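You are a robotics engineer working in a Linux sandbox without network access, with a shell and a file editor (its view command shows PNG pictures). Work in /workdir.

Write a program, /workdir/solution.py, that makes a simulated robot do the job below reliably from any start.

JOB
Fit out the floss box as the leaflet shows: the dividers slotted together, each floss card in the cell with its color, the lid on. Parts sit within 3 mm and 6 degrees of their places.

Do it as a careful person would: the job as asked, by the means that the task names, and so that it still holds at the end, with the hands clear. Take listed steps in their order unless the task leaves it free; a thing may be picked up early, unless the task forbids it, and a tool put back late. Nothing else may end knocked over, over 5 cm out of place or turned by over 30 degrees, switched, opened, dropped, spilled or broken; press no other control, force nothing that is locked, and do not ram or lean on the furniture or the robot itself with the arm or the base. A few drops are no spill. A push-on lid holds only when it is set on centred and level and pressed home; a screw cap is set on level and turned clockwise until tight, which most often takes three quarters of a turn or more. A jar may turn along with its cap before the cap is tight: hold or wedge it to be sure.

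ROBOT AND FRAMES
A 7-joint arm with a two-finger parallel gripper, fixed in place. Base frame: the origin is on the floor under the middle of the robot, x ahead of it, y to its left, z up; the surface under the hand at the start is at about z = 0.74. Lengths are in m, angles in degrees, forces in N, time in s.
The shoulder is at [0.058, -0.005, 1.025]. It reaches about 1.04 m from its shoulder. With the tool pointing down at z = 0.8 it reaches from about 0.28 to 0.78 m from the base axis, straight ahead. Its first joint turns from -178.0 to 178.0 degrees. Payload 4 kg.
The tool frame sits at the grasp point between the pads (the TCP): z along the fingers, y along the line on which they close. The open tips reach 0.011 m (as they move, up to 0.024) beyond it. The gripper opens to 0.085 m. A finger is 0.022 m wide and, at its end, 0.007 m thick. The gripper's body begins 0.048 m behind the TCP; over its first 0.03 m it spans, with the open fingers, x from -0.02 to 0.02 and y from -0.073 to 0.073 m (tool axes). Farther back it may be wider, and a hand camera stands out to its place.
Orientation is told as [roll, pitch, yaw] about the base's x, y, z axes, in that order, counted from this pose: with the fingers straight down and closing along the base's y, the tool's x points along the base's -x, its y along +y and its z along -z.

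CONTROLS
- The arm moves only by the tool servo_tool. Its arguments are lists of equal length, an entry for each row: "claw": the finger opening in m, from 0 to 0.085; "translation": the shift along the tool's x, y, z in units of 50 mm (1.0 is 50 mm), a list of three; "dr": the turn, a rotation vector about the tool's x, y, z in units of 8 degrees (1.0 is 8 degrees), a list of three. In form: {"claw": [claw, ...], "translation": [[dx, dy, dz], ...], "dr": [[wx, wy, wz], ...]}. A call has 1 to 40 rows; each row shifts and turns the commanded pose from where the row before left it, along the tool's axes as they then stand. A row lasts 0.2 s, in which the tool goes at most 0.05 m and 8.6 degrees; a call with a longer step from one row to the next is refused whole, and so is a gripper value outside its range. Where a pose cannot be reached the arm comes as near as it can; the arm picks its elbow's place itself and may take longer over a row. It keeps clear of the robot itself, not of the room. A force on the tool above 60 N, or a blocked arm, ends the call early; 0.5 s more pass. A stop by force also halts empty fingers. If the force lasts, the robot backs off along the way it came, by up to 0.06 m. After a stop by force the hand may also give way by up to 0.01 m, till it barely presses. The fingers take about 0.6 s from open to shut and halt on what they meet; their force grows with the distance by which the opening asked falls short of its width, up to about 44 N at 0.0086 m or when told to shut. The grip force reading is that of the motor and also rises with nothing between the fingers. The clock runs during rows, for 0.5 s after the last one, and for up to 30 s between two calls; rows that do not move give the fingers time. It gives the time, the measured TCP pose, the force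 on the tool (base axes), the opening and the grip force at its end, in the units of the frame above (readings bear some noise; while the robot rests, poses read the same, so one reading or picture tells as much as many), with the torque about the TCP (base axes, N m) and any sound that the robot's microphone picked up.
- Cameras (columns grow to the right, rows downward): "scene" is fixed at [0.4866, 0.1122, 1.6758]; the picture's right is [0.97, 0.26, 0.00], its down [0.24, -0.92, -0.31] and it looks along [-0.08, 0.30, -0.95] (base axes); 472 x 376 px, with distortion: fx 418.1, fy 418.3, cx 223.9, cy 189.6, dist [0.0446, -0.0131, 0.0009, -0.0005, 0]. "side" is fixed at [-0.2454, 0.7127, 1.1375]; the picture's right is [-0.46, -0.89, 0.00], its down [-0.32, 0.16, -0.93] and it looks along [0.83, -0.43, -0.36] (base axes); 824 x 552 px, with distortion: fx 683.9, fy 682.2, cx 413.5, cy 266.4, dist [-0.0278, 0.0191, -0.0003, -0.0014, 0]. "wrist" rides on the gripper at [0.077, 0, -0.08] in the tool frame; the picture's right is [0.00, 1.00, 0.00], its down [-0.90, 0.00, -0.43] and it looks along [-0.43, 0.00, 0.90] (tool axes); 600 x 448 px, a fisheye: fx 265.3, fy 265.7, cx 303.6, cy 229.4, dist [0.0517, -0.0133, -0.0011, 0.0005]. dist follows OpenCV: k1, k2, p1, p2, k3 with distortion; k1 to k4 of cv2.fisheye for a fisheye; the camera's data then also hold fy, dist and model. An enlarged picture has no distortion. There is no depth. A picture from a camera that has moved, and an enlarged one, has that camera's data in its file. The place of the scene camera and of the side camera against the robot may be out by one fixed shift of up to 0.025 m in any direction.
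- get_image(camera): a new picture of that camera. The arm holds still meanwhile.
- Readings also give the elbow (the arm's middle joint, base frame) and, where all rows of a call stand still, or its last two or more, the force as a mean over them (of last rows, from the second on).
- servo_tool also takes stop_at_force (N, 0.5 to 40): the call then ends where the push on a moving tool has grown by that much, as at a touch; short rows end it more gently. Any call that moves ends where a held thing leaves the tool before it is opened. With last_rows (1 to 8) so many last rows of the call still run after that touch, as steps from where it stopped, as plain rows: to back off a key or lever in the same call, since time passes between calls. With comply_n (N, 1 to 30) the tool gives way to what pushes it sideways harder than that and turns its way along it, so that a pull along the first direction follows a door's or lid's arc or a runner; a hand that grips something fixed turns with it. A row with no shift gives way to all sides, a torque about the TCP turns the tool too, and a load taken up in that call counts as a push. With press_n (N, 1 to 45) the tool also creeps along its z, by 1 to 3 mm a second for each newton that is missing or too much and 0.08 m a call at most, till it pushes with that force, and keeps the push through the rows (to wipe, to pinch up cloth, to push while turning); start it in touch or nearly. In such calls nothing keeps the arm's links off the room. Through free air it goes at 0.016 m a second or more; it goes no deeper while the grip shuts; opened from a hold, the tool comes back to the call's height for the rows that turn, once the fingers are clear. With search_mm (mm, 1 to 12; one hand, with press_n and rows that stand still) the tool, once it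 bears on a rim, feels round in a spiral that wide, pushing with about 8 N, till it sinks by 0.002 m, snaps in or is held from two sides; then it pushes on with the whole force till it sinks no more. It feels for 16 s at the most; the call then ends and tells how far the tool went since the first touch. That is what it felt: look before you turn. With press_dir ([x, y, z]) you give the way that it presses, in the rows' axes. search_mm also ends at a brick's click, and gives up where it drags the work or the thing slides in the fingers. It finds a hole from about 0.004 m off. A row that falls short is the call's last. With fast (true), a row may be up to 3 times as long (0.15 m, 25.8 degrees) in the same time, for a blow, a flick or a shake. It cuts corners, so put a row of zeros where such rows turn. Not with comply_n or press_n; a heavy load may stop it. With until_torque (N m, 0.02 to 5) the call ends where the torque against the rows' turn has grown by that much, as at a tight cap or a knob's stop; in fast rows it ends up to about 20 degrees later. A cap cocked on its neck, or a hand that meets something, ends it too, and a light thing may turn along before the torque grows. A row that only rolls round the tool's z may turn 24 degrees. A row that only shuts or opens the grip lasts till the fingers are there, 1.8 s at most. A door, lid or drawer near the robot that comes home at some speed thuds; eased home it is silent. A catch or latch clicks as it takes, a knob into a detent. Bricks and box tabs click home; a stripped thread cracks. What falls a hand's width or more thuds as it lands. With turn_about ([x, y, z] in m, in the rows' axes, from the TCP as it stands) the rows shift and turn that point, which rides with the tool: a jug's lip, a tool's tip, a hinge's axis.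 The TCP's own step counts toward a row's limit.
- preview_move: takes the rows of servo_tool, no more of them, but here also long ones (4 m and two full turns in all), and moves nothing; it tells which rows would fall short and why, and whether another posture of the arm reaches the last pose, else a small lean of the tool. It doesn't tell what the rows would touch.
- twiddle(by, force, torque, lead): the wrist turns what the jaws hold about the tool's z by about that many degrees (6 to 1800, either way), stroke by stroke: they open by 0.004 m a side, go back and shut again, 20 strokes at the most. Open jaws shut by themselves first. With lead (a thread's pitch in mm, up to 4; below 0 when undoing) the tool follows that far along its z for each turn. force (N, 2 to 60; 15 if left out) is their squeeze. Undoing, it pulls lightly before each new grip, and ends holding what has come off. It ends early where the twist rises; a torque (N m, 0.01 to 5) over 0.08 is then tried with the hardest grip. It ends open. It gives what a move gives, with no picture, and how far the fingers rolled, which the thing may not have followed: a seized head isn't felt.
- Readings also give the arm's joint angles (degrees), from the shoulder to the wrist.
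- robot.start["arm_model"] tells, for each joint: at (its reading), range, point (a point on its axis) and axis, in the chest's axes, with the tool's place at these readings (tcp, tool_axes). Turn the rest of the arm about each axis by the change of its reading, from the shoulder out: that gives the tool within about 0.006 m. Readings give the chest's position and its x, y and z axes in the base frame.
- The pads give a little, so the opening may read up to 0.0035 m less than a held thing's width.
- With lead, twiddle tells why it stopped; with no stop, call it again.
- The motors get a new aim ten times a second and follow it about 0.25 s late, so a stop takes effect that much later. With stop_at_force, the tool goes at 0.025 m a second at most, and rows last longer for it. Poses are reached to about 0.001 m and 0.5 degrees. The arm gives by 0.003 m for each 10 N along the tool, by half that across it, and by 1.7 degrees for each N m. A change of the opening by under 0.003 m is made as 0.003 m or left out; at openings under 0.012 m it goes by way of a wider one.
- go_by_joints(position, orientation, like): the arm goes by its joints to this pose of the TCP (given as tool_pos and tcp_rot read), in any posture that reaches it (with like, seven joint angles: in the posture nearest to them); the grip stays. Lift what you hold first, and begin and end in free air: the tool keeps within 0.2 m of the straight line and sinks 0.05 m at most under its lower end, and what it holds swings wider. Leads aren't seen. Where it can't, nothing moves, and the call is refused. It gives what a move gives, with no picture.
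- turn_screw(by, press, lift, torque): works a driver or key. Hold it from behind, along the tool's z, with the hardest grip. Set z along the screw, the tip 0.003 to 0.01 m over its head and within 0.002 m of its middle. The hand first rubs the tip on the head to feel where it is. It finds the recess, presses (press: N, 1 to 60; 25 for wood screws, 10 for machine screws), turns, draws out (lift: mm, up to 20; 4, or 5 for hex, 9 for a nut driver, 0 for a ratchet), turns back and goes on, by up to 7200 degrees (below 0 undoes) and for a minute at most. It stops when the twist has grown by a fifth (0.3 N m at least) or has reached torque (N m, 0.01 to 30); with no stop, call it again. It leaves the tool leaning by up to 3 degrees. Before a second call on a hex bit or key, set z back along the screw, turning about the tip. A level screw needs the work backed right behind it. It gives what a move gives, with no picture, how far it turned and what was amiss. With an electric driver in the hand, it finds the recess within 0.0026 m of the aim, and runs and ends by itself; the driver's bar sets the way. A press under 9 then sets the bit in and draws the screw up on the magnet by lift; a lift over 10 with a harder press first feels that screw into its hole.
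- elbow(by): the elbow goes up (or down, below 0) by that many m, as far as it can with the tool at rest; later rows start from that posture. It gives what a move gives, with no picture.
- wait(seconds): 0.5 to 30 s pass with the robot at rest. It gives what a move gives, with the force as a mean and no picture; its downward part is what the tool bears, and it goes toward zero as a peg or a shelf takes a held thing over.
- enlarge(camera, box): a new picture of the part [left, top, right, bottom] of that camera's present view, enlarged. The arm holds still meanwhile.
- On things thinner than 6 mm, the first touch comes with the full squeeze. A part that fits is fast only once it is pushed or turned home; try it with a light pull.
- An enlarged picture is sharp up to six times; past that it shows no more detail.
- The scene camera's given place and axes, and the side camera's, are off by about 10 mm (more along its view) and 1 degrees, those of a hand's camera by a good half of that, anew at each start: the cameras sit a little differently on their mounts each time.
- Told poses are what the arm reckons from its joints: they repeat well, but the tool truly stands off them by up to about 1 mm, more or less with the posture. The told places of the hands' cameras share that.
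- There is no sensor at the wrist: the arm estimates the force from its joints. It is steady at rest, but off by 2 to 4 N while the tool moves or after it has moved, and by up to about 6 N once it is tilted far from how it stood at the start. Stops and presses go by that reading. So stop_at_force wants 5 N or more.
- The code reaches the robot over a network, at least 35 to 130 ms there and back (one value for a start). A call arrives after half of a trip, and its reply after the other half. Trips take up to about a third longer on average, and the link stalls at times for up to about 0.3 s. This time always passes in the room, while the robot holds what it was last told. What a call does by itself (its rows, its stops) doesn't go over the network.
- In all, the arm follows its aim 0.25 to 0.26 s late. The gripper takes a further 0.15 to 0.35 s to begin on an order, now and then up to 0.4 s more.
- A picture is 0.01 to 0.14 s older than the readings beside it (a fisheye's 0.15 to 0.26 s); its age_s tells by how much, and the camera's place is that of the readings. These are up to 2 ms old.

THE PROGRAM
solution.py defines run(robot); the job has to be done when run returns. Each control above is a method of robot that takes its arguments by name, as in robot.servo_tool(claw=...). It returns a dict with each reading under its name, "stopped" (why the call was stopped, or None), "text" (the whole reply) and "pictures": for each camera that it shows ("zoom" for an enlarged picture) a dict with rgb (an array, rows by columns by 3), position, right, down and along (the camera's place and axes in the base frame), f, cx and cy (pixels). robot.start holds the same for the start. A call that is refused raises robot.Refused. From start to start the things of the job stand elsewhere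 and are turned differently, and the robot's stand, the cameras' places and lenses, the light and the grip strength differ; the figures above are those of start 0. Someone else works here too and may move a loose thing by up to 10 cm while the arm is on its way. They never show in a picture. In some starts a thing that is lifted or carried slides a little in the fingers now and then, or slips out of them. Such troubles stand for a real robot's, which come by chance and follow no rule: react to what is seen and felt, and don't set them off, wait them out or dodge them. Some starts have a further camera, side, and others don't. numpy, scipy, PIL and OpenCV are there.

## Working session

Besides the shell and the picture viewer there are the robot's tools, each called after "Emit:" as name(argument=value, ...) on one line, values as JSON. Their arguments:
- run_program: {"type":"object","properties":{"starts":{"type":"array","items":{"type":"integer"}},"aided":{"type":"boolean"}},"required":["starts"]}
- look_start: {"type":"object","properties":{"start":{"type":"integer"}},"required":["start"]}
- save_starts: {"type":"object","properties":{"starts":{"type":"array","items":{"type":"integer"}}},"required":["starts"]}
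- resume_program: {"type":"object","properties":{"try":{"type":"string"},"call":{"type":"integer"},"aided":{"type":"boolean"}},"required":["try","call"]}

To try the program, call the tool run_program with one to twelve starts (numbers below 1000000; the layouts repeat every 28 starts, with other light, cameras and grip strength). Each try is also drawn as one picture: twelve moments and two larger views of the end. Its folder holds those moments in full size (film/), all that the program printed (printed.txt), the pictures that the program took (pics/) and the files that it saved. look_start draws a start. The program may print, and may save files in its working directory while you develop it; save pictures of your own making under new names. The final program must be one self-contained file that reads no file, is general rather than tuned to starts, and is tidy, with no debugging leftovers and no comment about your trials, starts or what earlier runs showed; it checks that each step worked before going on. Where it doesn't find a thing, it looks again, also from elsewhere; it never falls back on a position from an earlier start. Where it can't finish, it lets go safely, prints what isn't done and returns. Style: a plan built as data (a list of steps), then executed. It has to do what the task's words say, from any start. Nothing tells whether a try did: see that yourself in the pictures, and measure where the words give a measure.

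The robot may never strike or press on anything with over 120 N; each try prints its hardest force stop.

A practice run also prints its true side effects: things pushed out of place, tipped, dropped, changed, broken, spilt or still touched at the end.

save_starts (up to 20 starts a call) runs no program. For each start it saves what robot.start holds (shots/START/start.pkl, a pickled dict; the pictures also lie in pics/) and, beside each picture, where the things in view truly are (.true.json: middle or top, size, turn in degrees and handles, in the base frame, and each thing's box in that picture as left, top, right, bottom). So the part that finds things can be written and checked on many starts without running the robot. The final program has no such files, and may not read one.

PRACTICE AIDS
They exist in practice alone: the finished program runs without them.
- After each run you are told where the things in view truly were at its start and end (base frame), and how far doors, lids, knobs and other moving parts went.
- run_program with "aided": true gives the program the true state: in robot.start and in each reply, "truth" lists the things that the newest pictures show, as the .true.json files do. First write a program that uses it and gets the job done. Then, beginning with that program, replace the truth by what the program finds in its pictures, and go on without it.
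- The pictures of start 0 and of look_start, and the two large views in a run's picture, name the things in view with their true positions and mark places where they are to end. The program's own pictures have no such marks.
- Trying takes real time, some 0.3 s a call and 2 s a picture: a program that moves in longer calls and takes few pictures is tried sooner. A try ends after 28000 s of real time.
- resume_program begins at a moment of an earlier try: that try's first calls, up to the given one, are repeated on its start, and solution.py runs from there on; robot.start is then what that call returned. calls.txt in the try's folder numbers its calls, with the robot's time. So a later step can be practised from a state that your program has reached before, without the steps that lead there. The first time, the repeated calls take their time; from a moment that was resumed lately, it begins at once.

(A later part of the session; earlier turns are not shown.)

```bash
cd /workdir; wc -l src/*.py dev/*.py dev/*.sh; cat src/a_base.py src/b_shapes.py
```

```text
   287 src/a_base.py
   201 src/b_shapes.py
   327 src/c_fit.py
   300 src/d_bench.py
   371 src/e_job.py
    23 src/f_plan.py
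    74 dev/aided.py
    32 dev/arm.py
    57 dev/base.py
    25 dev/collect1.py
    15 dev/drop.py
     5 dev/ed.py
    12 dev/g3.py
    13 dev/g4.py
    57 dev/geo1.py
    18 dev/geo2.py
    43 dev/geo3.py
    18 dev/hist.py
    53 dev/lib.py
    19 dev/m1.py
    15 dev/mont.py
     8 dev/reach.py
    11 dev/show.py
    14 dev/sv.py
     4 dev/t1.py
    18 dev/t10.py
    16 dev/t11.py
    19 dev/t12.py
    16 dev/t13.py
     4 dev/t14.py
    12 dev/t15.py
    13 dev/t16.py
     6 dev/t2.py
    16 dev/t3.py
    10 dev/t4.py
    11 dev/t5.py
    15 dev/t6.py
    22 dev/t7.py
    33 dev/t8.py
    30 dev/t9.py
   112 dev/tail.py
    52 dev/vis.py
    13 dev/x1.py
    10 dev/x2.py
     6 dev/x3.py
    22 dev/x4.py
    21 dev/x5.py
     3 dev/br.sh
     2 dev/mk.sh
     3 dev/sum.sh
  2487 total
"""Fit out the floss box: comb strips, tab dividers, floss cards, lid.

Lengths are in mm and angles in degrees; a pose is a 4 x 4 matrix in the base frame.
"""
import copy
import functools
import itertools

import cv2
import numpy as np
from scipy.optimize import least_squares, linear_sum_assignment
from scipy.spatial.distance import cdist
from scipy.spatial.transform import Rotation

inv = np.linalg.inv
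norm = np.linalg.norm


class Trouble(Exception):
    """Something did not go as intended."""


# ---------------------------------------------------------------- poses

def pose(at=(0, 0, 0), turn=(0, 0, 0)):
    """Pose(s) from a place and a rotation vector in degrees."""
    at, turn = np.broadcast_arrays(np.asarray(at, float), np.asarray(turn, float))
    out = np.zeros(at.shape[:-1] + (4, 4))
    out[..., :3, :3] = Rotation.from_rotvec(np.radians(turn)).as_matrix()
    out[..., :3, 3] = at
    out[..., 3, 3] = 1
    return out


def level(x, y, z, yaw=0.0):
    return pose((x, y, z), (0, 0, yaw))


def carry(frame, points):
    return points @ np.swapaxes(frame[..., :3, :3], -1, -2) + frame[..., None, :3, 3]


def turn_of(frame):
    return np.degrees(Rotation.from_matrix(frame[..., :3, :3]).as_rotvec())


def yaw_of(frame):
    return np.degrees(np.arctan2(frame[1, 0] - frame[0, 1], frame[0, 0] + frame[1, 1]))


def tilt_of(frame):
    return np.degrees(np.arccos(np.clip(frame[..., 2, 2], -1, 1)))


def raised(frame, by):
    return level(0, 0, by) @ frame


def wrap(angle, middle=0.0, period=360.0):
    return (angle - middle + period / 2) % period - period / 2 + middle


DOWN = pose(turn=(0, 180, 0))
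HALF_TURN = level(0, 0, 0, 180)


# ---------------------------------------------------------------- arm

SHORT = "it fell short"


class Arm:
    """Straight moves of the tool, in poses."""

    def __init__(self, robot):
        self.robot = robot
        self.reading = robot.start
        self.aim = self.tool
        self.claw = self.width
        model = robot.start["arm_model"]
        shoulder, elbow, wrist = 1000 * np.array(model["point"])[[1, 3, 5]]
        self.shoulder = shoulder + np.multiply(robot.start["chest position"], 1000)
        self.links = norm(elbow - shoulder), norm(wrist - elbow)
        self.hand = norm(np.multiply(model["tcp"], 1000) - wrist)

    @property
    def tool(self):
        frame = level(*np.multiply(self.reading["tool_pos"], 1000))
        frame[:3, :3] = Rotation.from_euler("xyz", self.reading["tcp_rot"], degrees=True).as_matrix()
        return frame @ DOWN

    @property
    def width(self):
        return 1000 * self.reading["gripper_width"]

    def easy_yaw(self, at):
        """The yaw at which the last joint is in the middle of its range: camera away from the robot."""
        return np.degrees(np.arctan2(at[1] - self.shoulder[1], at[0] - self.shoulder[0])) - 180

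    def twist(self, frame):
        return abs(self.split(frame)[6])

    def reaches(self, frame):
        """Whether the joints stay clear of their stops, with the elbow up and the wrist bent down."""
        (upper, fore), (x, y, z) = self.links, frame[:3, 3] - self.hand * frame[:3, 2] - self.shoulder
        span = norm((x, y, z))
        if not 265 < span < upper + fore - 12:
            return False
        dip = np.arccos((fore ** 2 + span ** 2 - upper ** 2) / (2 * fore * span)) - np.arcsin(z / span)
        forearm = level(0, 0, 0, np.degrees(np.arctan2(y, x))) @ pose(turn=(0, np.degrees(dip), 0))
        along, _, above = frame[:3, 2] @ forearm[:3, :3]
        return along > -0.1 and above < -0.15

    def split(self, frame):
        """A tool pose as place, lean from the vertical and wrist turn from the easy yaw."""
        axis = np.cross((0, 0, -1), frame[:3, 2])
        lean = axis / max(norm(axis), 1e-9) * (180 - tilt_of(frame))
        yaw = yaw_of(pose(turn=-lean) @ frame @ DOWN)
        return np.r_[frame[:3, 3], lean, wrap(yaw - self.easy_yaw(frame[:3, 3]))]

    def join(self, parts):
        return pose(parts[:3], parts[3:6]) @ level(0, 0, 0, parts[6] + self.easy_yaw(parts[:3])) @ DOWN

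    def between(self, start, goal, step):
        """The poses after start on the straight way to the goal."""
        a, b = self.split(start), self.split(goal)
        turning = norm(b[3:6] - a[3:6]) + abs(b[6] - a[6]) + norm(b[:2] - a[:2]) / 8
        count = int(np.ceil(max(1, norm(b[:3] - a[:3]) / step, turning / min(7.5, 1.5 * step))))
        return [self.join(a + (b - a) * (k + 1) / count) for k in range(count)]

    def rows(self, start, goals, step):
        frames = [start]
        for goal in goals:
            frames += self.between(frames[-1], goal, step)
        steps = inv(np.array(frames[:-1])) @ np.array(frames[1:])
        return (steps[:, :3, 3] / 50).tolist(), (turn_of(steps) / 8).tolist()

    def move(self, *goals, claw=None, step=35.0, rest=2, **options):
        """Go through the goals; returns why the arm stopped early, or None."""
        self.claw = self.claw if claw is None else claw
        shifts, turns = self.rows(self.aim, goals, step) if goals else ([], [])
        shifts, turns = shifts + [[0, 0, 0]] * rest, turns + [[0, 0, 0]] * rest
        for k in range(0, len(shifts), 40):
            self.reading = self.robot.servo_tool(claw=[self.claw / 1000] * len(shifts[k:k + 40]),
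                                                 translation=shifts[k:k + 40], dr=turns[k:k + 40], **options)
            if self.reading["stopped"]:
                self.aim = self.tool
                return self.reading["stopped"]
        if goals:
            miss = inv(goals[-1]) @ self.tool
            if norm(miss[:3, 3]) > 2.5 or norm(turn_of(miss)) > 1.5:
                self.aim = self.tool
                return SHORT
            self.aim = pose((self.tool - goals[-1])[:3, 3] * (0.5 if rest else 0)) @ goals[-1]
        return None

    def wound_up(self):
        roll, bend, _ = self.reading["joint angles"][4:]
        return abs(roll) > 110 or bend < 0

    def unwind(self, at):
        """Go to a place by the joints, into the usual posture."""
        yaw = self.easy_yaw(at)
        self.reading = self.robot.go_by_joints(position=np.divide(at, 1000).tolist(), orientation=[0, 0, wrap(yaw)],
                                               like=[wrap(yaw + 180), 30, 0, 90, 0, 60, 0])
        self.aim = self.tool

    def grip(self, claw):
        self.move(claw=claw, rest=1)
        return self.width


# ---------------------------------------------------------------- pictures

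WAYS = 12


class View:
    """A picture with the pose of its camera."""

    def __init__(self, picture):
        self.rgb = picture["rgb"]
        self.lens = {key: value for key, value in picture.items() if key != "rgb"}
        self.frame = level(*np.multiply(picture["position"], 1000))
        axes = np.column_stack([picture["right"], picture["down"], picture["along"]])
        self.frame[:3, :3] = Rotation.from_matrix(axes).as_matrix()
        self.cache = {}

    def pixels(self, points):
        lens = self.lens
        x, y, z = np.moveaxis((points - self.frame[:3, 3]) @ self.frame[:3, :3], -1, 0)
        if lens.get("model") == "fisheye":
            off = np.hypot(x, y) + 1e-9
            angle = np.arctan2(off, z)
            gain = angle * np.polyval(np.r_[lens["dist"][::-1], 1], angle ** 2) / off
        else:
            gain = 1 / np.maximum(z, 1e-3)
            if "dist" in lens:
                square = np.minimum((x * x + y * y) * gain ** 2, 2)
                gain = gain * (1 + lens["dist"][0] * square + lens["dist"][1] * square ** 2)
        return np.stack([lens["f"] * x * gain + lens["cx"], lens.get("fy", lens["f"]) * y * gain + lens["cy"]], -1)

    def plan(self, middle, half, grain):
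        """The picture laid onto the level plane through middle; also gives each cell's place."""
        ticks = np.arange(-half, half + 1, grain)
        places = np.stack(np.broadcast_arrays(ticks[None], ticks[:, None], 0.0), -1) + middle
        uv = self.pixels(places).astype(np.float32)
        return cv2.remap(self.rgb, uv[..., 0], uv[..., 1], cv2.INTER_LINEAR), places

    def grain(self, at):
        """The width of a pixel at a place."""
        return abs((at - self.frame[:3, 3]) @ self.frame[:3, 2]) / self.lens["f"]

    def shows(self, uv, margin=4):
        return ((uv > margin) & (uv < np.array(self.rgb.shape[1::-1]) - 1 - margin)).all(-1)

    def tones(self, faint):
        """The picture over its local brightness; for the clear lid its violet tinge is brought out."""
        if faint not in self.cache:
            tones = cv2.GaussianBlur(self.rgb.astype(np.float32), (0, 0), 1.5 if faint else 0.8)
            tones /= cv2.GaussianBlur(tones.mean(2), (0, 0), 20)[..., None] + 25
            self.cache[faint] = tones @ np.float32([[.7, 2.5, 0], [.7, -5, 0], [.7, 2.5, 0]]) if faint else tones
        return self.cache[faint]

    def edges(self, faint, slack):
        """For each of WAYS directions: how strong an edge of that direction lies within slack pixels, if any."""
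        if (faint, None) not in self.cache:
            dx, dy = (cv2.Sobel(self.tones(faint), cv2.CV_32F, *d) / 8 for d in ((1, 0), (0, 1)))
            xx, yy, xy = (dx * dx).sum(2), (dy * dy).sum(2), (dx * dy).sum(2)
            angle, size = np.arctan2(2 * xy, xx - yy) / 2, np.sqrt(xx + yy)
            ridge = cv2.Canny(*((5000 * size * f(angle)).astype(np.int16) for f in (np.cos, np.sin)), 60, 100,
                              L2gradient=True) > 0
            rows, columns = np.nonzero(ridge)
            off = wrap(np.degrees(angle[ridge]) - 180 / WAYS * np.arange(WAYS)[:, None], period=180)
            maps = np.zeros((WAYS,) + ridge.shape, np.uint8)
            maps[:, rows, columns] = 255 * size[ridge] / (size[ridge] + 0.03) * np.clip(1.6 - abs(off) / 18, 0, 1)
            self.cache[faint, None] = maps
        if (faint, slack) not in self.cache:
            disc = cv2.getStructuringElement(cv2.MORPH_ELLIPSE, (2 * slack + 1,) * 2)
            self.cache[faint, slack] = np.array([cv2.GaussianBlur(cv2.dilate(m, disc), (0, 0), 0.3 + 0.6 * slack)
                                                 for m in self.cache[faint, None]])
        return self.cache[faint, slack]


def sample(image, uv):
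    uv = (uv if uv.ndim == 3 else uv[None]).astype(np.float32)
    return cv2.remap(image, uv[..., 0], uv[..., 1], cv2.INTER_LINEAR, borderMode=cv2.BORDER_REPLICATE)


class Eye:
    """The wrist camera. Its mount is corrected once it has been measured."""

    def __init__(self, arm):
        self.arm = arm
        self.lens = View(arm.robot.start["pictures"]["wrist"])
        self.told = inv(arm.tool) @ self.lens.frame
        self.mount = self.told.copy()

    def view(self, picture):
        view = View(picture)
        view.tool, view.width = self.arm.tool, self.arm.width
        view.tool[:3, :3] = view.frame[:3, :3] @ self.told[:3, :3].T
        view.frame = view.tool @ self.mount
        return view

    def wide(self):
        return self.view(self.arm.robot.get_image(camera="wrist")["pictures"]["wrist"])

    def zoom(self, at, radius):
        """An enlarged picture of the ball of that radius round a place."""
        self.lens.frame = self.arm.tool @ self.mount
        rows, columns = self.lens.rgb.shape[:2]
        half = np.clip(self.lens.lens["f"] * np.arctan(radius / norm(at - self.lens.frame[:3, 3])), 45, 150)
        u, v = np.clip(self.lens.pixels(np.asarray(at, float)), half, (columns - half, rows - half))
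        box = [int(round(c)) for c in (u - half, v - half, u + half, v + half)]
        return self.view(self.arm.robot.enlarge(camera="wrist", box=box)["pictures"]["zoom"])

    def stand(self, at, distance, turn=0.0, lean=25.0, swing=0.0, ahead=12.0):
        """A reachable tool pose that shows a place from that distance, ahead of the picture's middle."""
        for extra in sorted(range(-40, 60, 4), key=abs):
            frame = level(*at, self.arm.easy_yaw(at)) @ pose(turn=(0, lean + extra, 0)) @ pose(turn=(swing, 0, 0))
            camera = frame @ level(0, 0, 0, turn) @ DOWN @ pose(turn=turn_of(self.mount))
            sight = camera[:3, :3] @ (0, -np.sin(np.radians(ahead)), np.cos(np.radians(ahead)))
            camera[:3, 3] -= distance * sight
            if self.arm.reaches(camera @ inv(self.mount)):
                break
        return camera @ inv(self.mount)


# ---------------------------------------------------------------- shapes

def block(x, y, z):
    """A block from its three ranges; a single number stands for minus to plus that."""
    return np.array([sorted(r) if np.ndim(r) else (-r, r) for r in (x, y, z)], float).T


def loop(corners):
    return list(zip(corners, corners[1:] + corners[:1]))


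def ring(x, y, z):
    (x0, y0, _), (x1, y1, _) = block(x, y, 0)
    return loop([(x0, y0, z), (x1, y0, z), (x1, y1, z), (x0, y1, z)])


def outline(half, y=0.0):
    """The edges round a plate, from the (x, z) corners of its right half."""
    return loop([(x, y, z) for x, z in half + [(-x, z) for x, z in half[::-1]]])


def plate(half, thick):
    across = [((s * x, -thick / 2, z), (s * x, thick / 2, z)) for x, z in half for s in (1, -1)]
    return outline(half, thick / 2) + outline(half, -thick / 2) + across


def dots(edges, spacing, least=0, lengthwise=1.0):
    """Points along edges, with the edges' directions; those along x may stand wider apart."""
    points, ways = [], []
    for a, b in np.array(edges, float):
        length = norm(b - a)
        count = max(round(length / spacing / (lengthwise if abs(b - a)[0] > 0.9 * length else 1) + 0.2), least)
        points += [a + (b - a) * (0.5 + 0.9 * ((k + 0.5) / count - 0.5)) for k in range(count)]
        ways += [(b - a) / length] * count
    return np.array(points), np.array(ways)


def screened(points, eye, blocks):
    """Which points lie behind one of the blocks."""
    ray = eye - points
    ray = np.where(abs(ray) < 1e-9, 1e-9, ray)[:, None]
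    near, far = (blocks[:, 0] + 0.2 - points[:, None]) / ray, (blocks[:, 1] - 0.2 - points[:, None]) / ray
    enter, leave = np.minimum(near, far).max(2), np.maximum(near, far).min(2)
    return ((leave > np.maximum(enter, 0)) & (enter < 1)).any(1)


def surface(blocks, spacing=2.0):
    points = []
    for low, high in blocks:
        ticks = [np.linspace(a, b, 2 + int((b - a) / spacing)) for a, b in zip(low, high)]
        cells = np.stack(np.meshgrid(*ticks), -1).reshape(-1, 3)
        points.append(cells[((cells == low) | (cells == high)).any(1)])
    return np.vstack(points)


class Shape:
    """What a thing fills (blocks), its edges, and a few points on them for a first search."""

    def __init__(self, blocks, edges=None, rough=None, spacing=1.5, lengthwise=1.0, faint=False):
        self.blocks, self.faint = np.array(blocks), faint
        self.low, self.high = self.blocks[:, 0].min(0), self.blocks[:, 1].max(0)
        self.middle = (self.low + self.high) / 2
        self.twins = [np.eye(4), HALF_TURN]
        if edges:
            self.points, self.ways = dots(edges, spacing, 2, lengthwise)
            self.rough = dots(rough or edges, 4 * spacing)

    def skin(self):
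        return surface(self.blocks)

    def corners(self):
        return surface(self.blocks, 25)

    def room(self, frame, points):
        """How far the nearest of the points stays outside."""
        points = frame[:3, :3].T @ (points - frame[:3, 3]).T
        points = points[:, ((points > self.low[:, None] - 5) & (points < self.high[:, None] + 5)).all(0)]
        return min(np.maximum(low[:, None] - points, points - high[:, None]).max(0).min(initial=5) for low, high in self.blocks)

    def seen(self, frame, view, others):
        points = carry(frame, self.points)
        keep = view.shows(view.pixels(points))
        for shape, place in [(self, frame), (hand_shape(view.width), view.tool), *others]:
            local = carry(inv(place), np.vstack([points[keep], view.frame[:3, 3]]))
            keep[keep] = ~screened(local[:-1], local[-1], shape.blocks)
        return keep


def tip_of(claw):
    """How far the fingertips stand beyond the TCP at an opening."""
    return 24 - 57.15 + np.sqrt(57.15 ** 2 - (claw / 2 - 5.9) ** 2)


def hand_shape(claw):
    return hand_at(round(2 * claw) / 4)


@functools.lru_cache(None)
def hand_at(gap):
    tip = tip_of(2 * gap)
    finger = [(11, 0, 7, 0, 38), (7.5, 7, 12.5, 5.2, 9.5), (7.5, 7, 15, 9.5, 26), (14, 4, 24, 26, 40),
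              (19, 3, 36, 40, 52), (19, 3, 52 - gap / 2, 52, tip + 48)]
    blocks = [block(x, (s * (gap + y0), s * (gap + y1)), (tip - z0, tip - z1))
              for x, y0, y1, z0, z1 in finger for s in (1, -1)]
    return Shape(blocks + [block(20, 52 + gap / 2, (-78, -48)), block(45, 52 + gap / 2, (-220, -78))])


PADS = Shape([block(12, 12, (-14, 24))])


class Plate(Shape):
    """A flat part: x along it, y through it, z up from its lower edge.

    faces are points (x, z) in its own colour and, if any, in white. holds and spare_holds are places (x, z, direction,
    depth) for a grip by the faces, at the upper edge and at the others. pinches are places (x, z, direction, width)
    for a grip across the part where it lies flat.
    """

    def __init__(self, blocks, edges, rough, thick, faces, holds, spare_holds, pinches, reversible=False, spacing=1.5):
        super().__init__(blocks, edges, rough, spacing, lengthwise=2)
        self.thick, self.holds, self.spare_holds, self.pinches = thick, holds, spare_holds, pinches
        self.faces = [np.array([(x, 0, z) for x, z in face], float) for face in faces]
        self.height = self.high[2]
        if reversible:
            self.twins += [pose((0, 0, self.height), (180, 0, 0)) @ twin for twin in self.twins]


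COMB_HALF = [(41.5, 0), (42.5, 1), (42.5, 24)] + [
    corner for x in (25.5, 8.5) for corner in
    ((x + 3.7, 24), (x + 2.5, 22), (x + 2.5, 11.5), (x - 2.5, 11.5), (x - 2.5, 22), (x - 3.7, 24))]
COMB = Plate([block(42.5, 2, (0, 11.5))] + [block(x, 2, (11.5, 24)) for x in
                                            ((-42.5, -28), (-23, -11), (-6, 6), (11, 23), (28, 42.5))],
             plate(COMB_HALF, 4), outline(COMB_HALF), thick=4,
             faces=[itertools.product((-35, -17, 0, 17, 35), (5, 19))],
             holds=[(x, 24, 0, 7.5) for x in (0, 17, -17, 25, -25)],
             spare_holds=[(x, 0, 180, 9) for x in (0, 25, -25)] + [(42.5 * s, 12, 90 * s, 12) for s in (1, -1)],
             pinches=[(x, 12, 0, 24) for x in (0, 17, -17, 33, -33)])

DIVIDER_HALF = [(6.3, 0), (7.5, 2), (7.5, 12.5), (12.5, 12.5), (12.5, 2), (13.7, 0), (51.5, 0), (52.5, 1), (52.5, 24),
                (10, 24), (10, 35), (7, 38)]
DIVIDER = Plate([block(52.5, 2, (12.5, 24)), block(10, 2, (24, 35)), block(7, 2, (35, 38))] +
                [block(x, 2, (0, 12.5)) for x in ((-52.5, -12.5), (-7.5, 7.5), (12.5, 52.5))],
                plate(DIVIDER_HALF, 4), outline(DIVIDER_HALF), thick=4,
                faces=[[*itertools.product((-46, -24, 0, 24, 46), (6, 18)), (0, 32)]],
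                holds=[(0, 38, 0, 7)] + [(x, 24, 0, 7) for x in (27, -27, 38, -38)],
                spare_holds=[(x, 0, 180, 9) for x in (0, 30, -30)] + [(52.5 * s, 12, 90 * s, 12) for s in (1, -1)],
                pinches=[(0, 19, 0, 38)] + [(x, 12, 0, 24) for x in (25, -25, 42, -42)] + [(0, 37, 90, 20)])

FLANGES = [[(16.2, z), (19, z + 2.2), (19, z + 5.3), (16.2, z + 7.5)] for z in (0, 33.5)]
FLOSS_SIDES = [((x, 0, 9), (x, 0, 32)) for x in (-15.5, 15.5)]
CARD = Plate([block(18, .75, z) for z in ((0, 7.5), (33.5, 41))] + [block(19, .75, z) for z in ((2, 5.5), (35.5, 39))] +
             [block(15.3, 1.5, (7.5, 33.5)), block(11, 3.7, (8.5, 32.5))],
             plate(FLANGES[0], 1.5) + plate(FLANGES[1], 1.5),
             outline(FLANGES[0]) + outline(FLANGES[1]) + FLOSS_SIDES, thick=1.5,
             faces=[itertools.product((-9, 0, 9), (13, 20.5, 28)), itertools.product((-14, -6, 6, 14), (3, 38))],
             holds=[(x, 41, 0, 6) for x in (0, 8, -8)], spare_holds=[(19, z, 90, 7) for z in (-4, 45)],
             pinches=[(0, 20.5, 90, 31)], reversible=True, spacing=1.1)


def resting_card(top):
    """How a card rests in its cell with its top that far aside: upright, or with its floss against one side."""
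    lean = np.sign(top) * np.arctan(max(0, abs(top) - 2.8) / 17)
    return pose((0, top - CARD.height * np.tan(lean), 0.75 * abs(lean)), (-np.degrees(lean), 0, 0))


RESTS = np.array([level(0, 0, 0, yaw) @ resting_card(top)
                  for yaw in np.arange(-9, 9.1, 1) for top in np.arange(-10, 10.1, 0.25)])
COLOURS = {"red": (165, 40, 50), "orange": (225, 110, 50), "yellow": (225, 185, 55), "green": (65, 130, 60),
           "teal": (30, 115, 115), "blue": (45, 65, 145), "purple": (120, 70, 160), "pink": (235, 145, 175),
           "grey": (145, 140, 145), "black": (50, 47, 50)}
FLOSS = {"red": (163, 66, 63), "orange": (173, 89, 44), "yellow": (163, 137, 42), "green": (49, 97, 55),
         "teal": (55, 109, 104), "blue": (48, 70, 135), "purple": (104, 62, 129), "pink": (170, 104, 129),
         "grey": (117, 110, 110), "black": (62, 60, 58)}
CELLS = {name: (side * (17 * (k % 5) - 34), side * 32.5)
         for k, name in enumerate(COLOURS) for side in [1 if k < 5 else -1]}
WALLS = ([block(x, 57.5, (0, 23.5)) for x in ((-46.5, -40.5), (40.5, 46.5))] +
         [block(46.5, y, (0, 23.5)) for y in ((-57.5, -53), (53, 57.5))] +
         [block(x, 61, (0, 14)) for x in ((-50, -46), (46, 50))] +
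         [block(50, y, (0, 14)) for y in ((-61, -57), (57, 61))] + [block(50, 61, (-5, 0))])
PATCHES = [edge for x, y in CELLS.values() for edge in ring((x - 6, x + 6), (y - 18, y + 18), 0)]
BOX_FLOOR = Shape(WALLS, PATCHES, spacing=2)
BOX = Shape(WALLS, PATCHES + ring(45.8, 56.8, 24) + ring(46.5, 57.5, 23.3) + ring(41.2, 53.7, 24) +
            ring(40.5, 53, 23.3) + ring(50, 61, 13.4), spacing=3)


def circle(radius, z):
    return loop([(radius * np.cos(a), radius * np.sin(a), z) for a in np.arange(20) * np.pi / 10])


KNOB_COLOUR, MAT_COLOUR = (130, 60, 170), (60, 125, 90)
LID = Shape([block(49.5, 60.5, (0, 33))] + [block(x, y, (33, 52.5)) for x, y in ((8.8, 3), (6.6, 6.6), (3, 8.8))],
            ring(49.5, 60.5, 33) + ring(49.8, 60.8, 0) + circle(9.4, 52.5) + circle(9.5, 33.5), spacing=2, faint=True)
LID_SEAT = level(0, 0, 14)
RAILS = {shape: Shape([block(length, (side * gap, side * (gap + 5)), (0, 5.5)) for side in (1, -1)],
                      ring(length, (gap, gap + 5), 5.5) + ring(length, (-gap, -gap - 5), 5.5))
         for shape, length, gap in ((COMB, 31, 2.3), (DIVIDER, 39.5, 2.3), (CARD, 19, 1.1))}
TABLE, FELT_OVER_FLOOR, MAT_UNDER_FLOOR, TABLE_UNDER_FLOOR = 740, 1.6, 5.2, 8.4
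```

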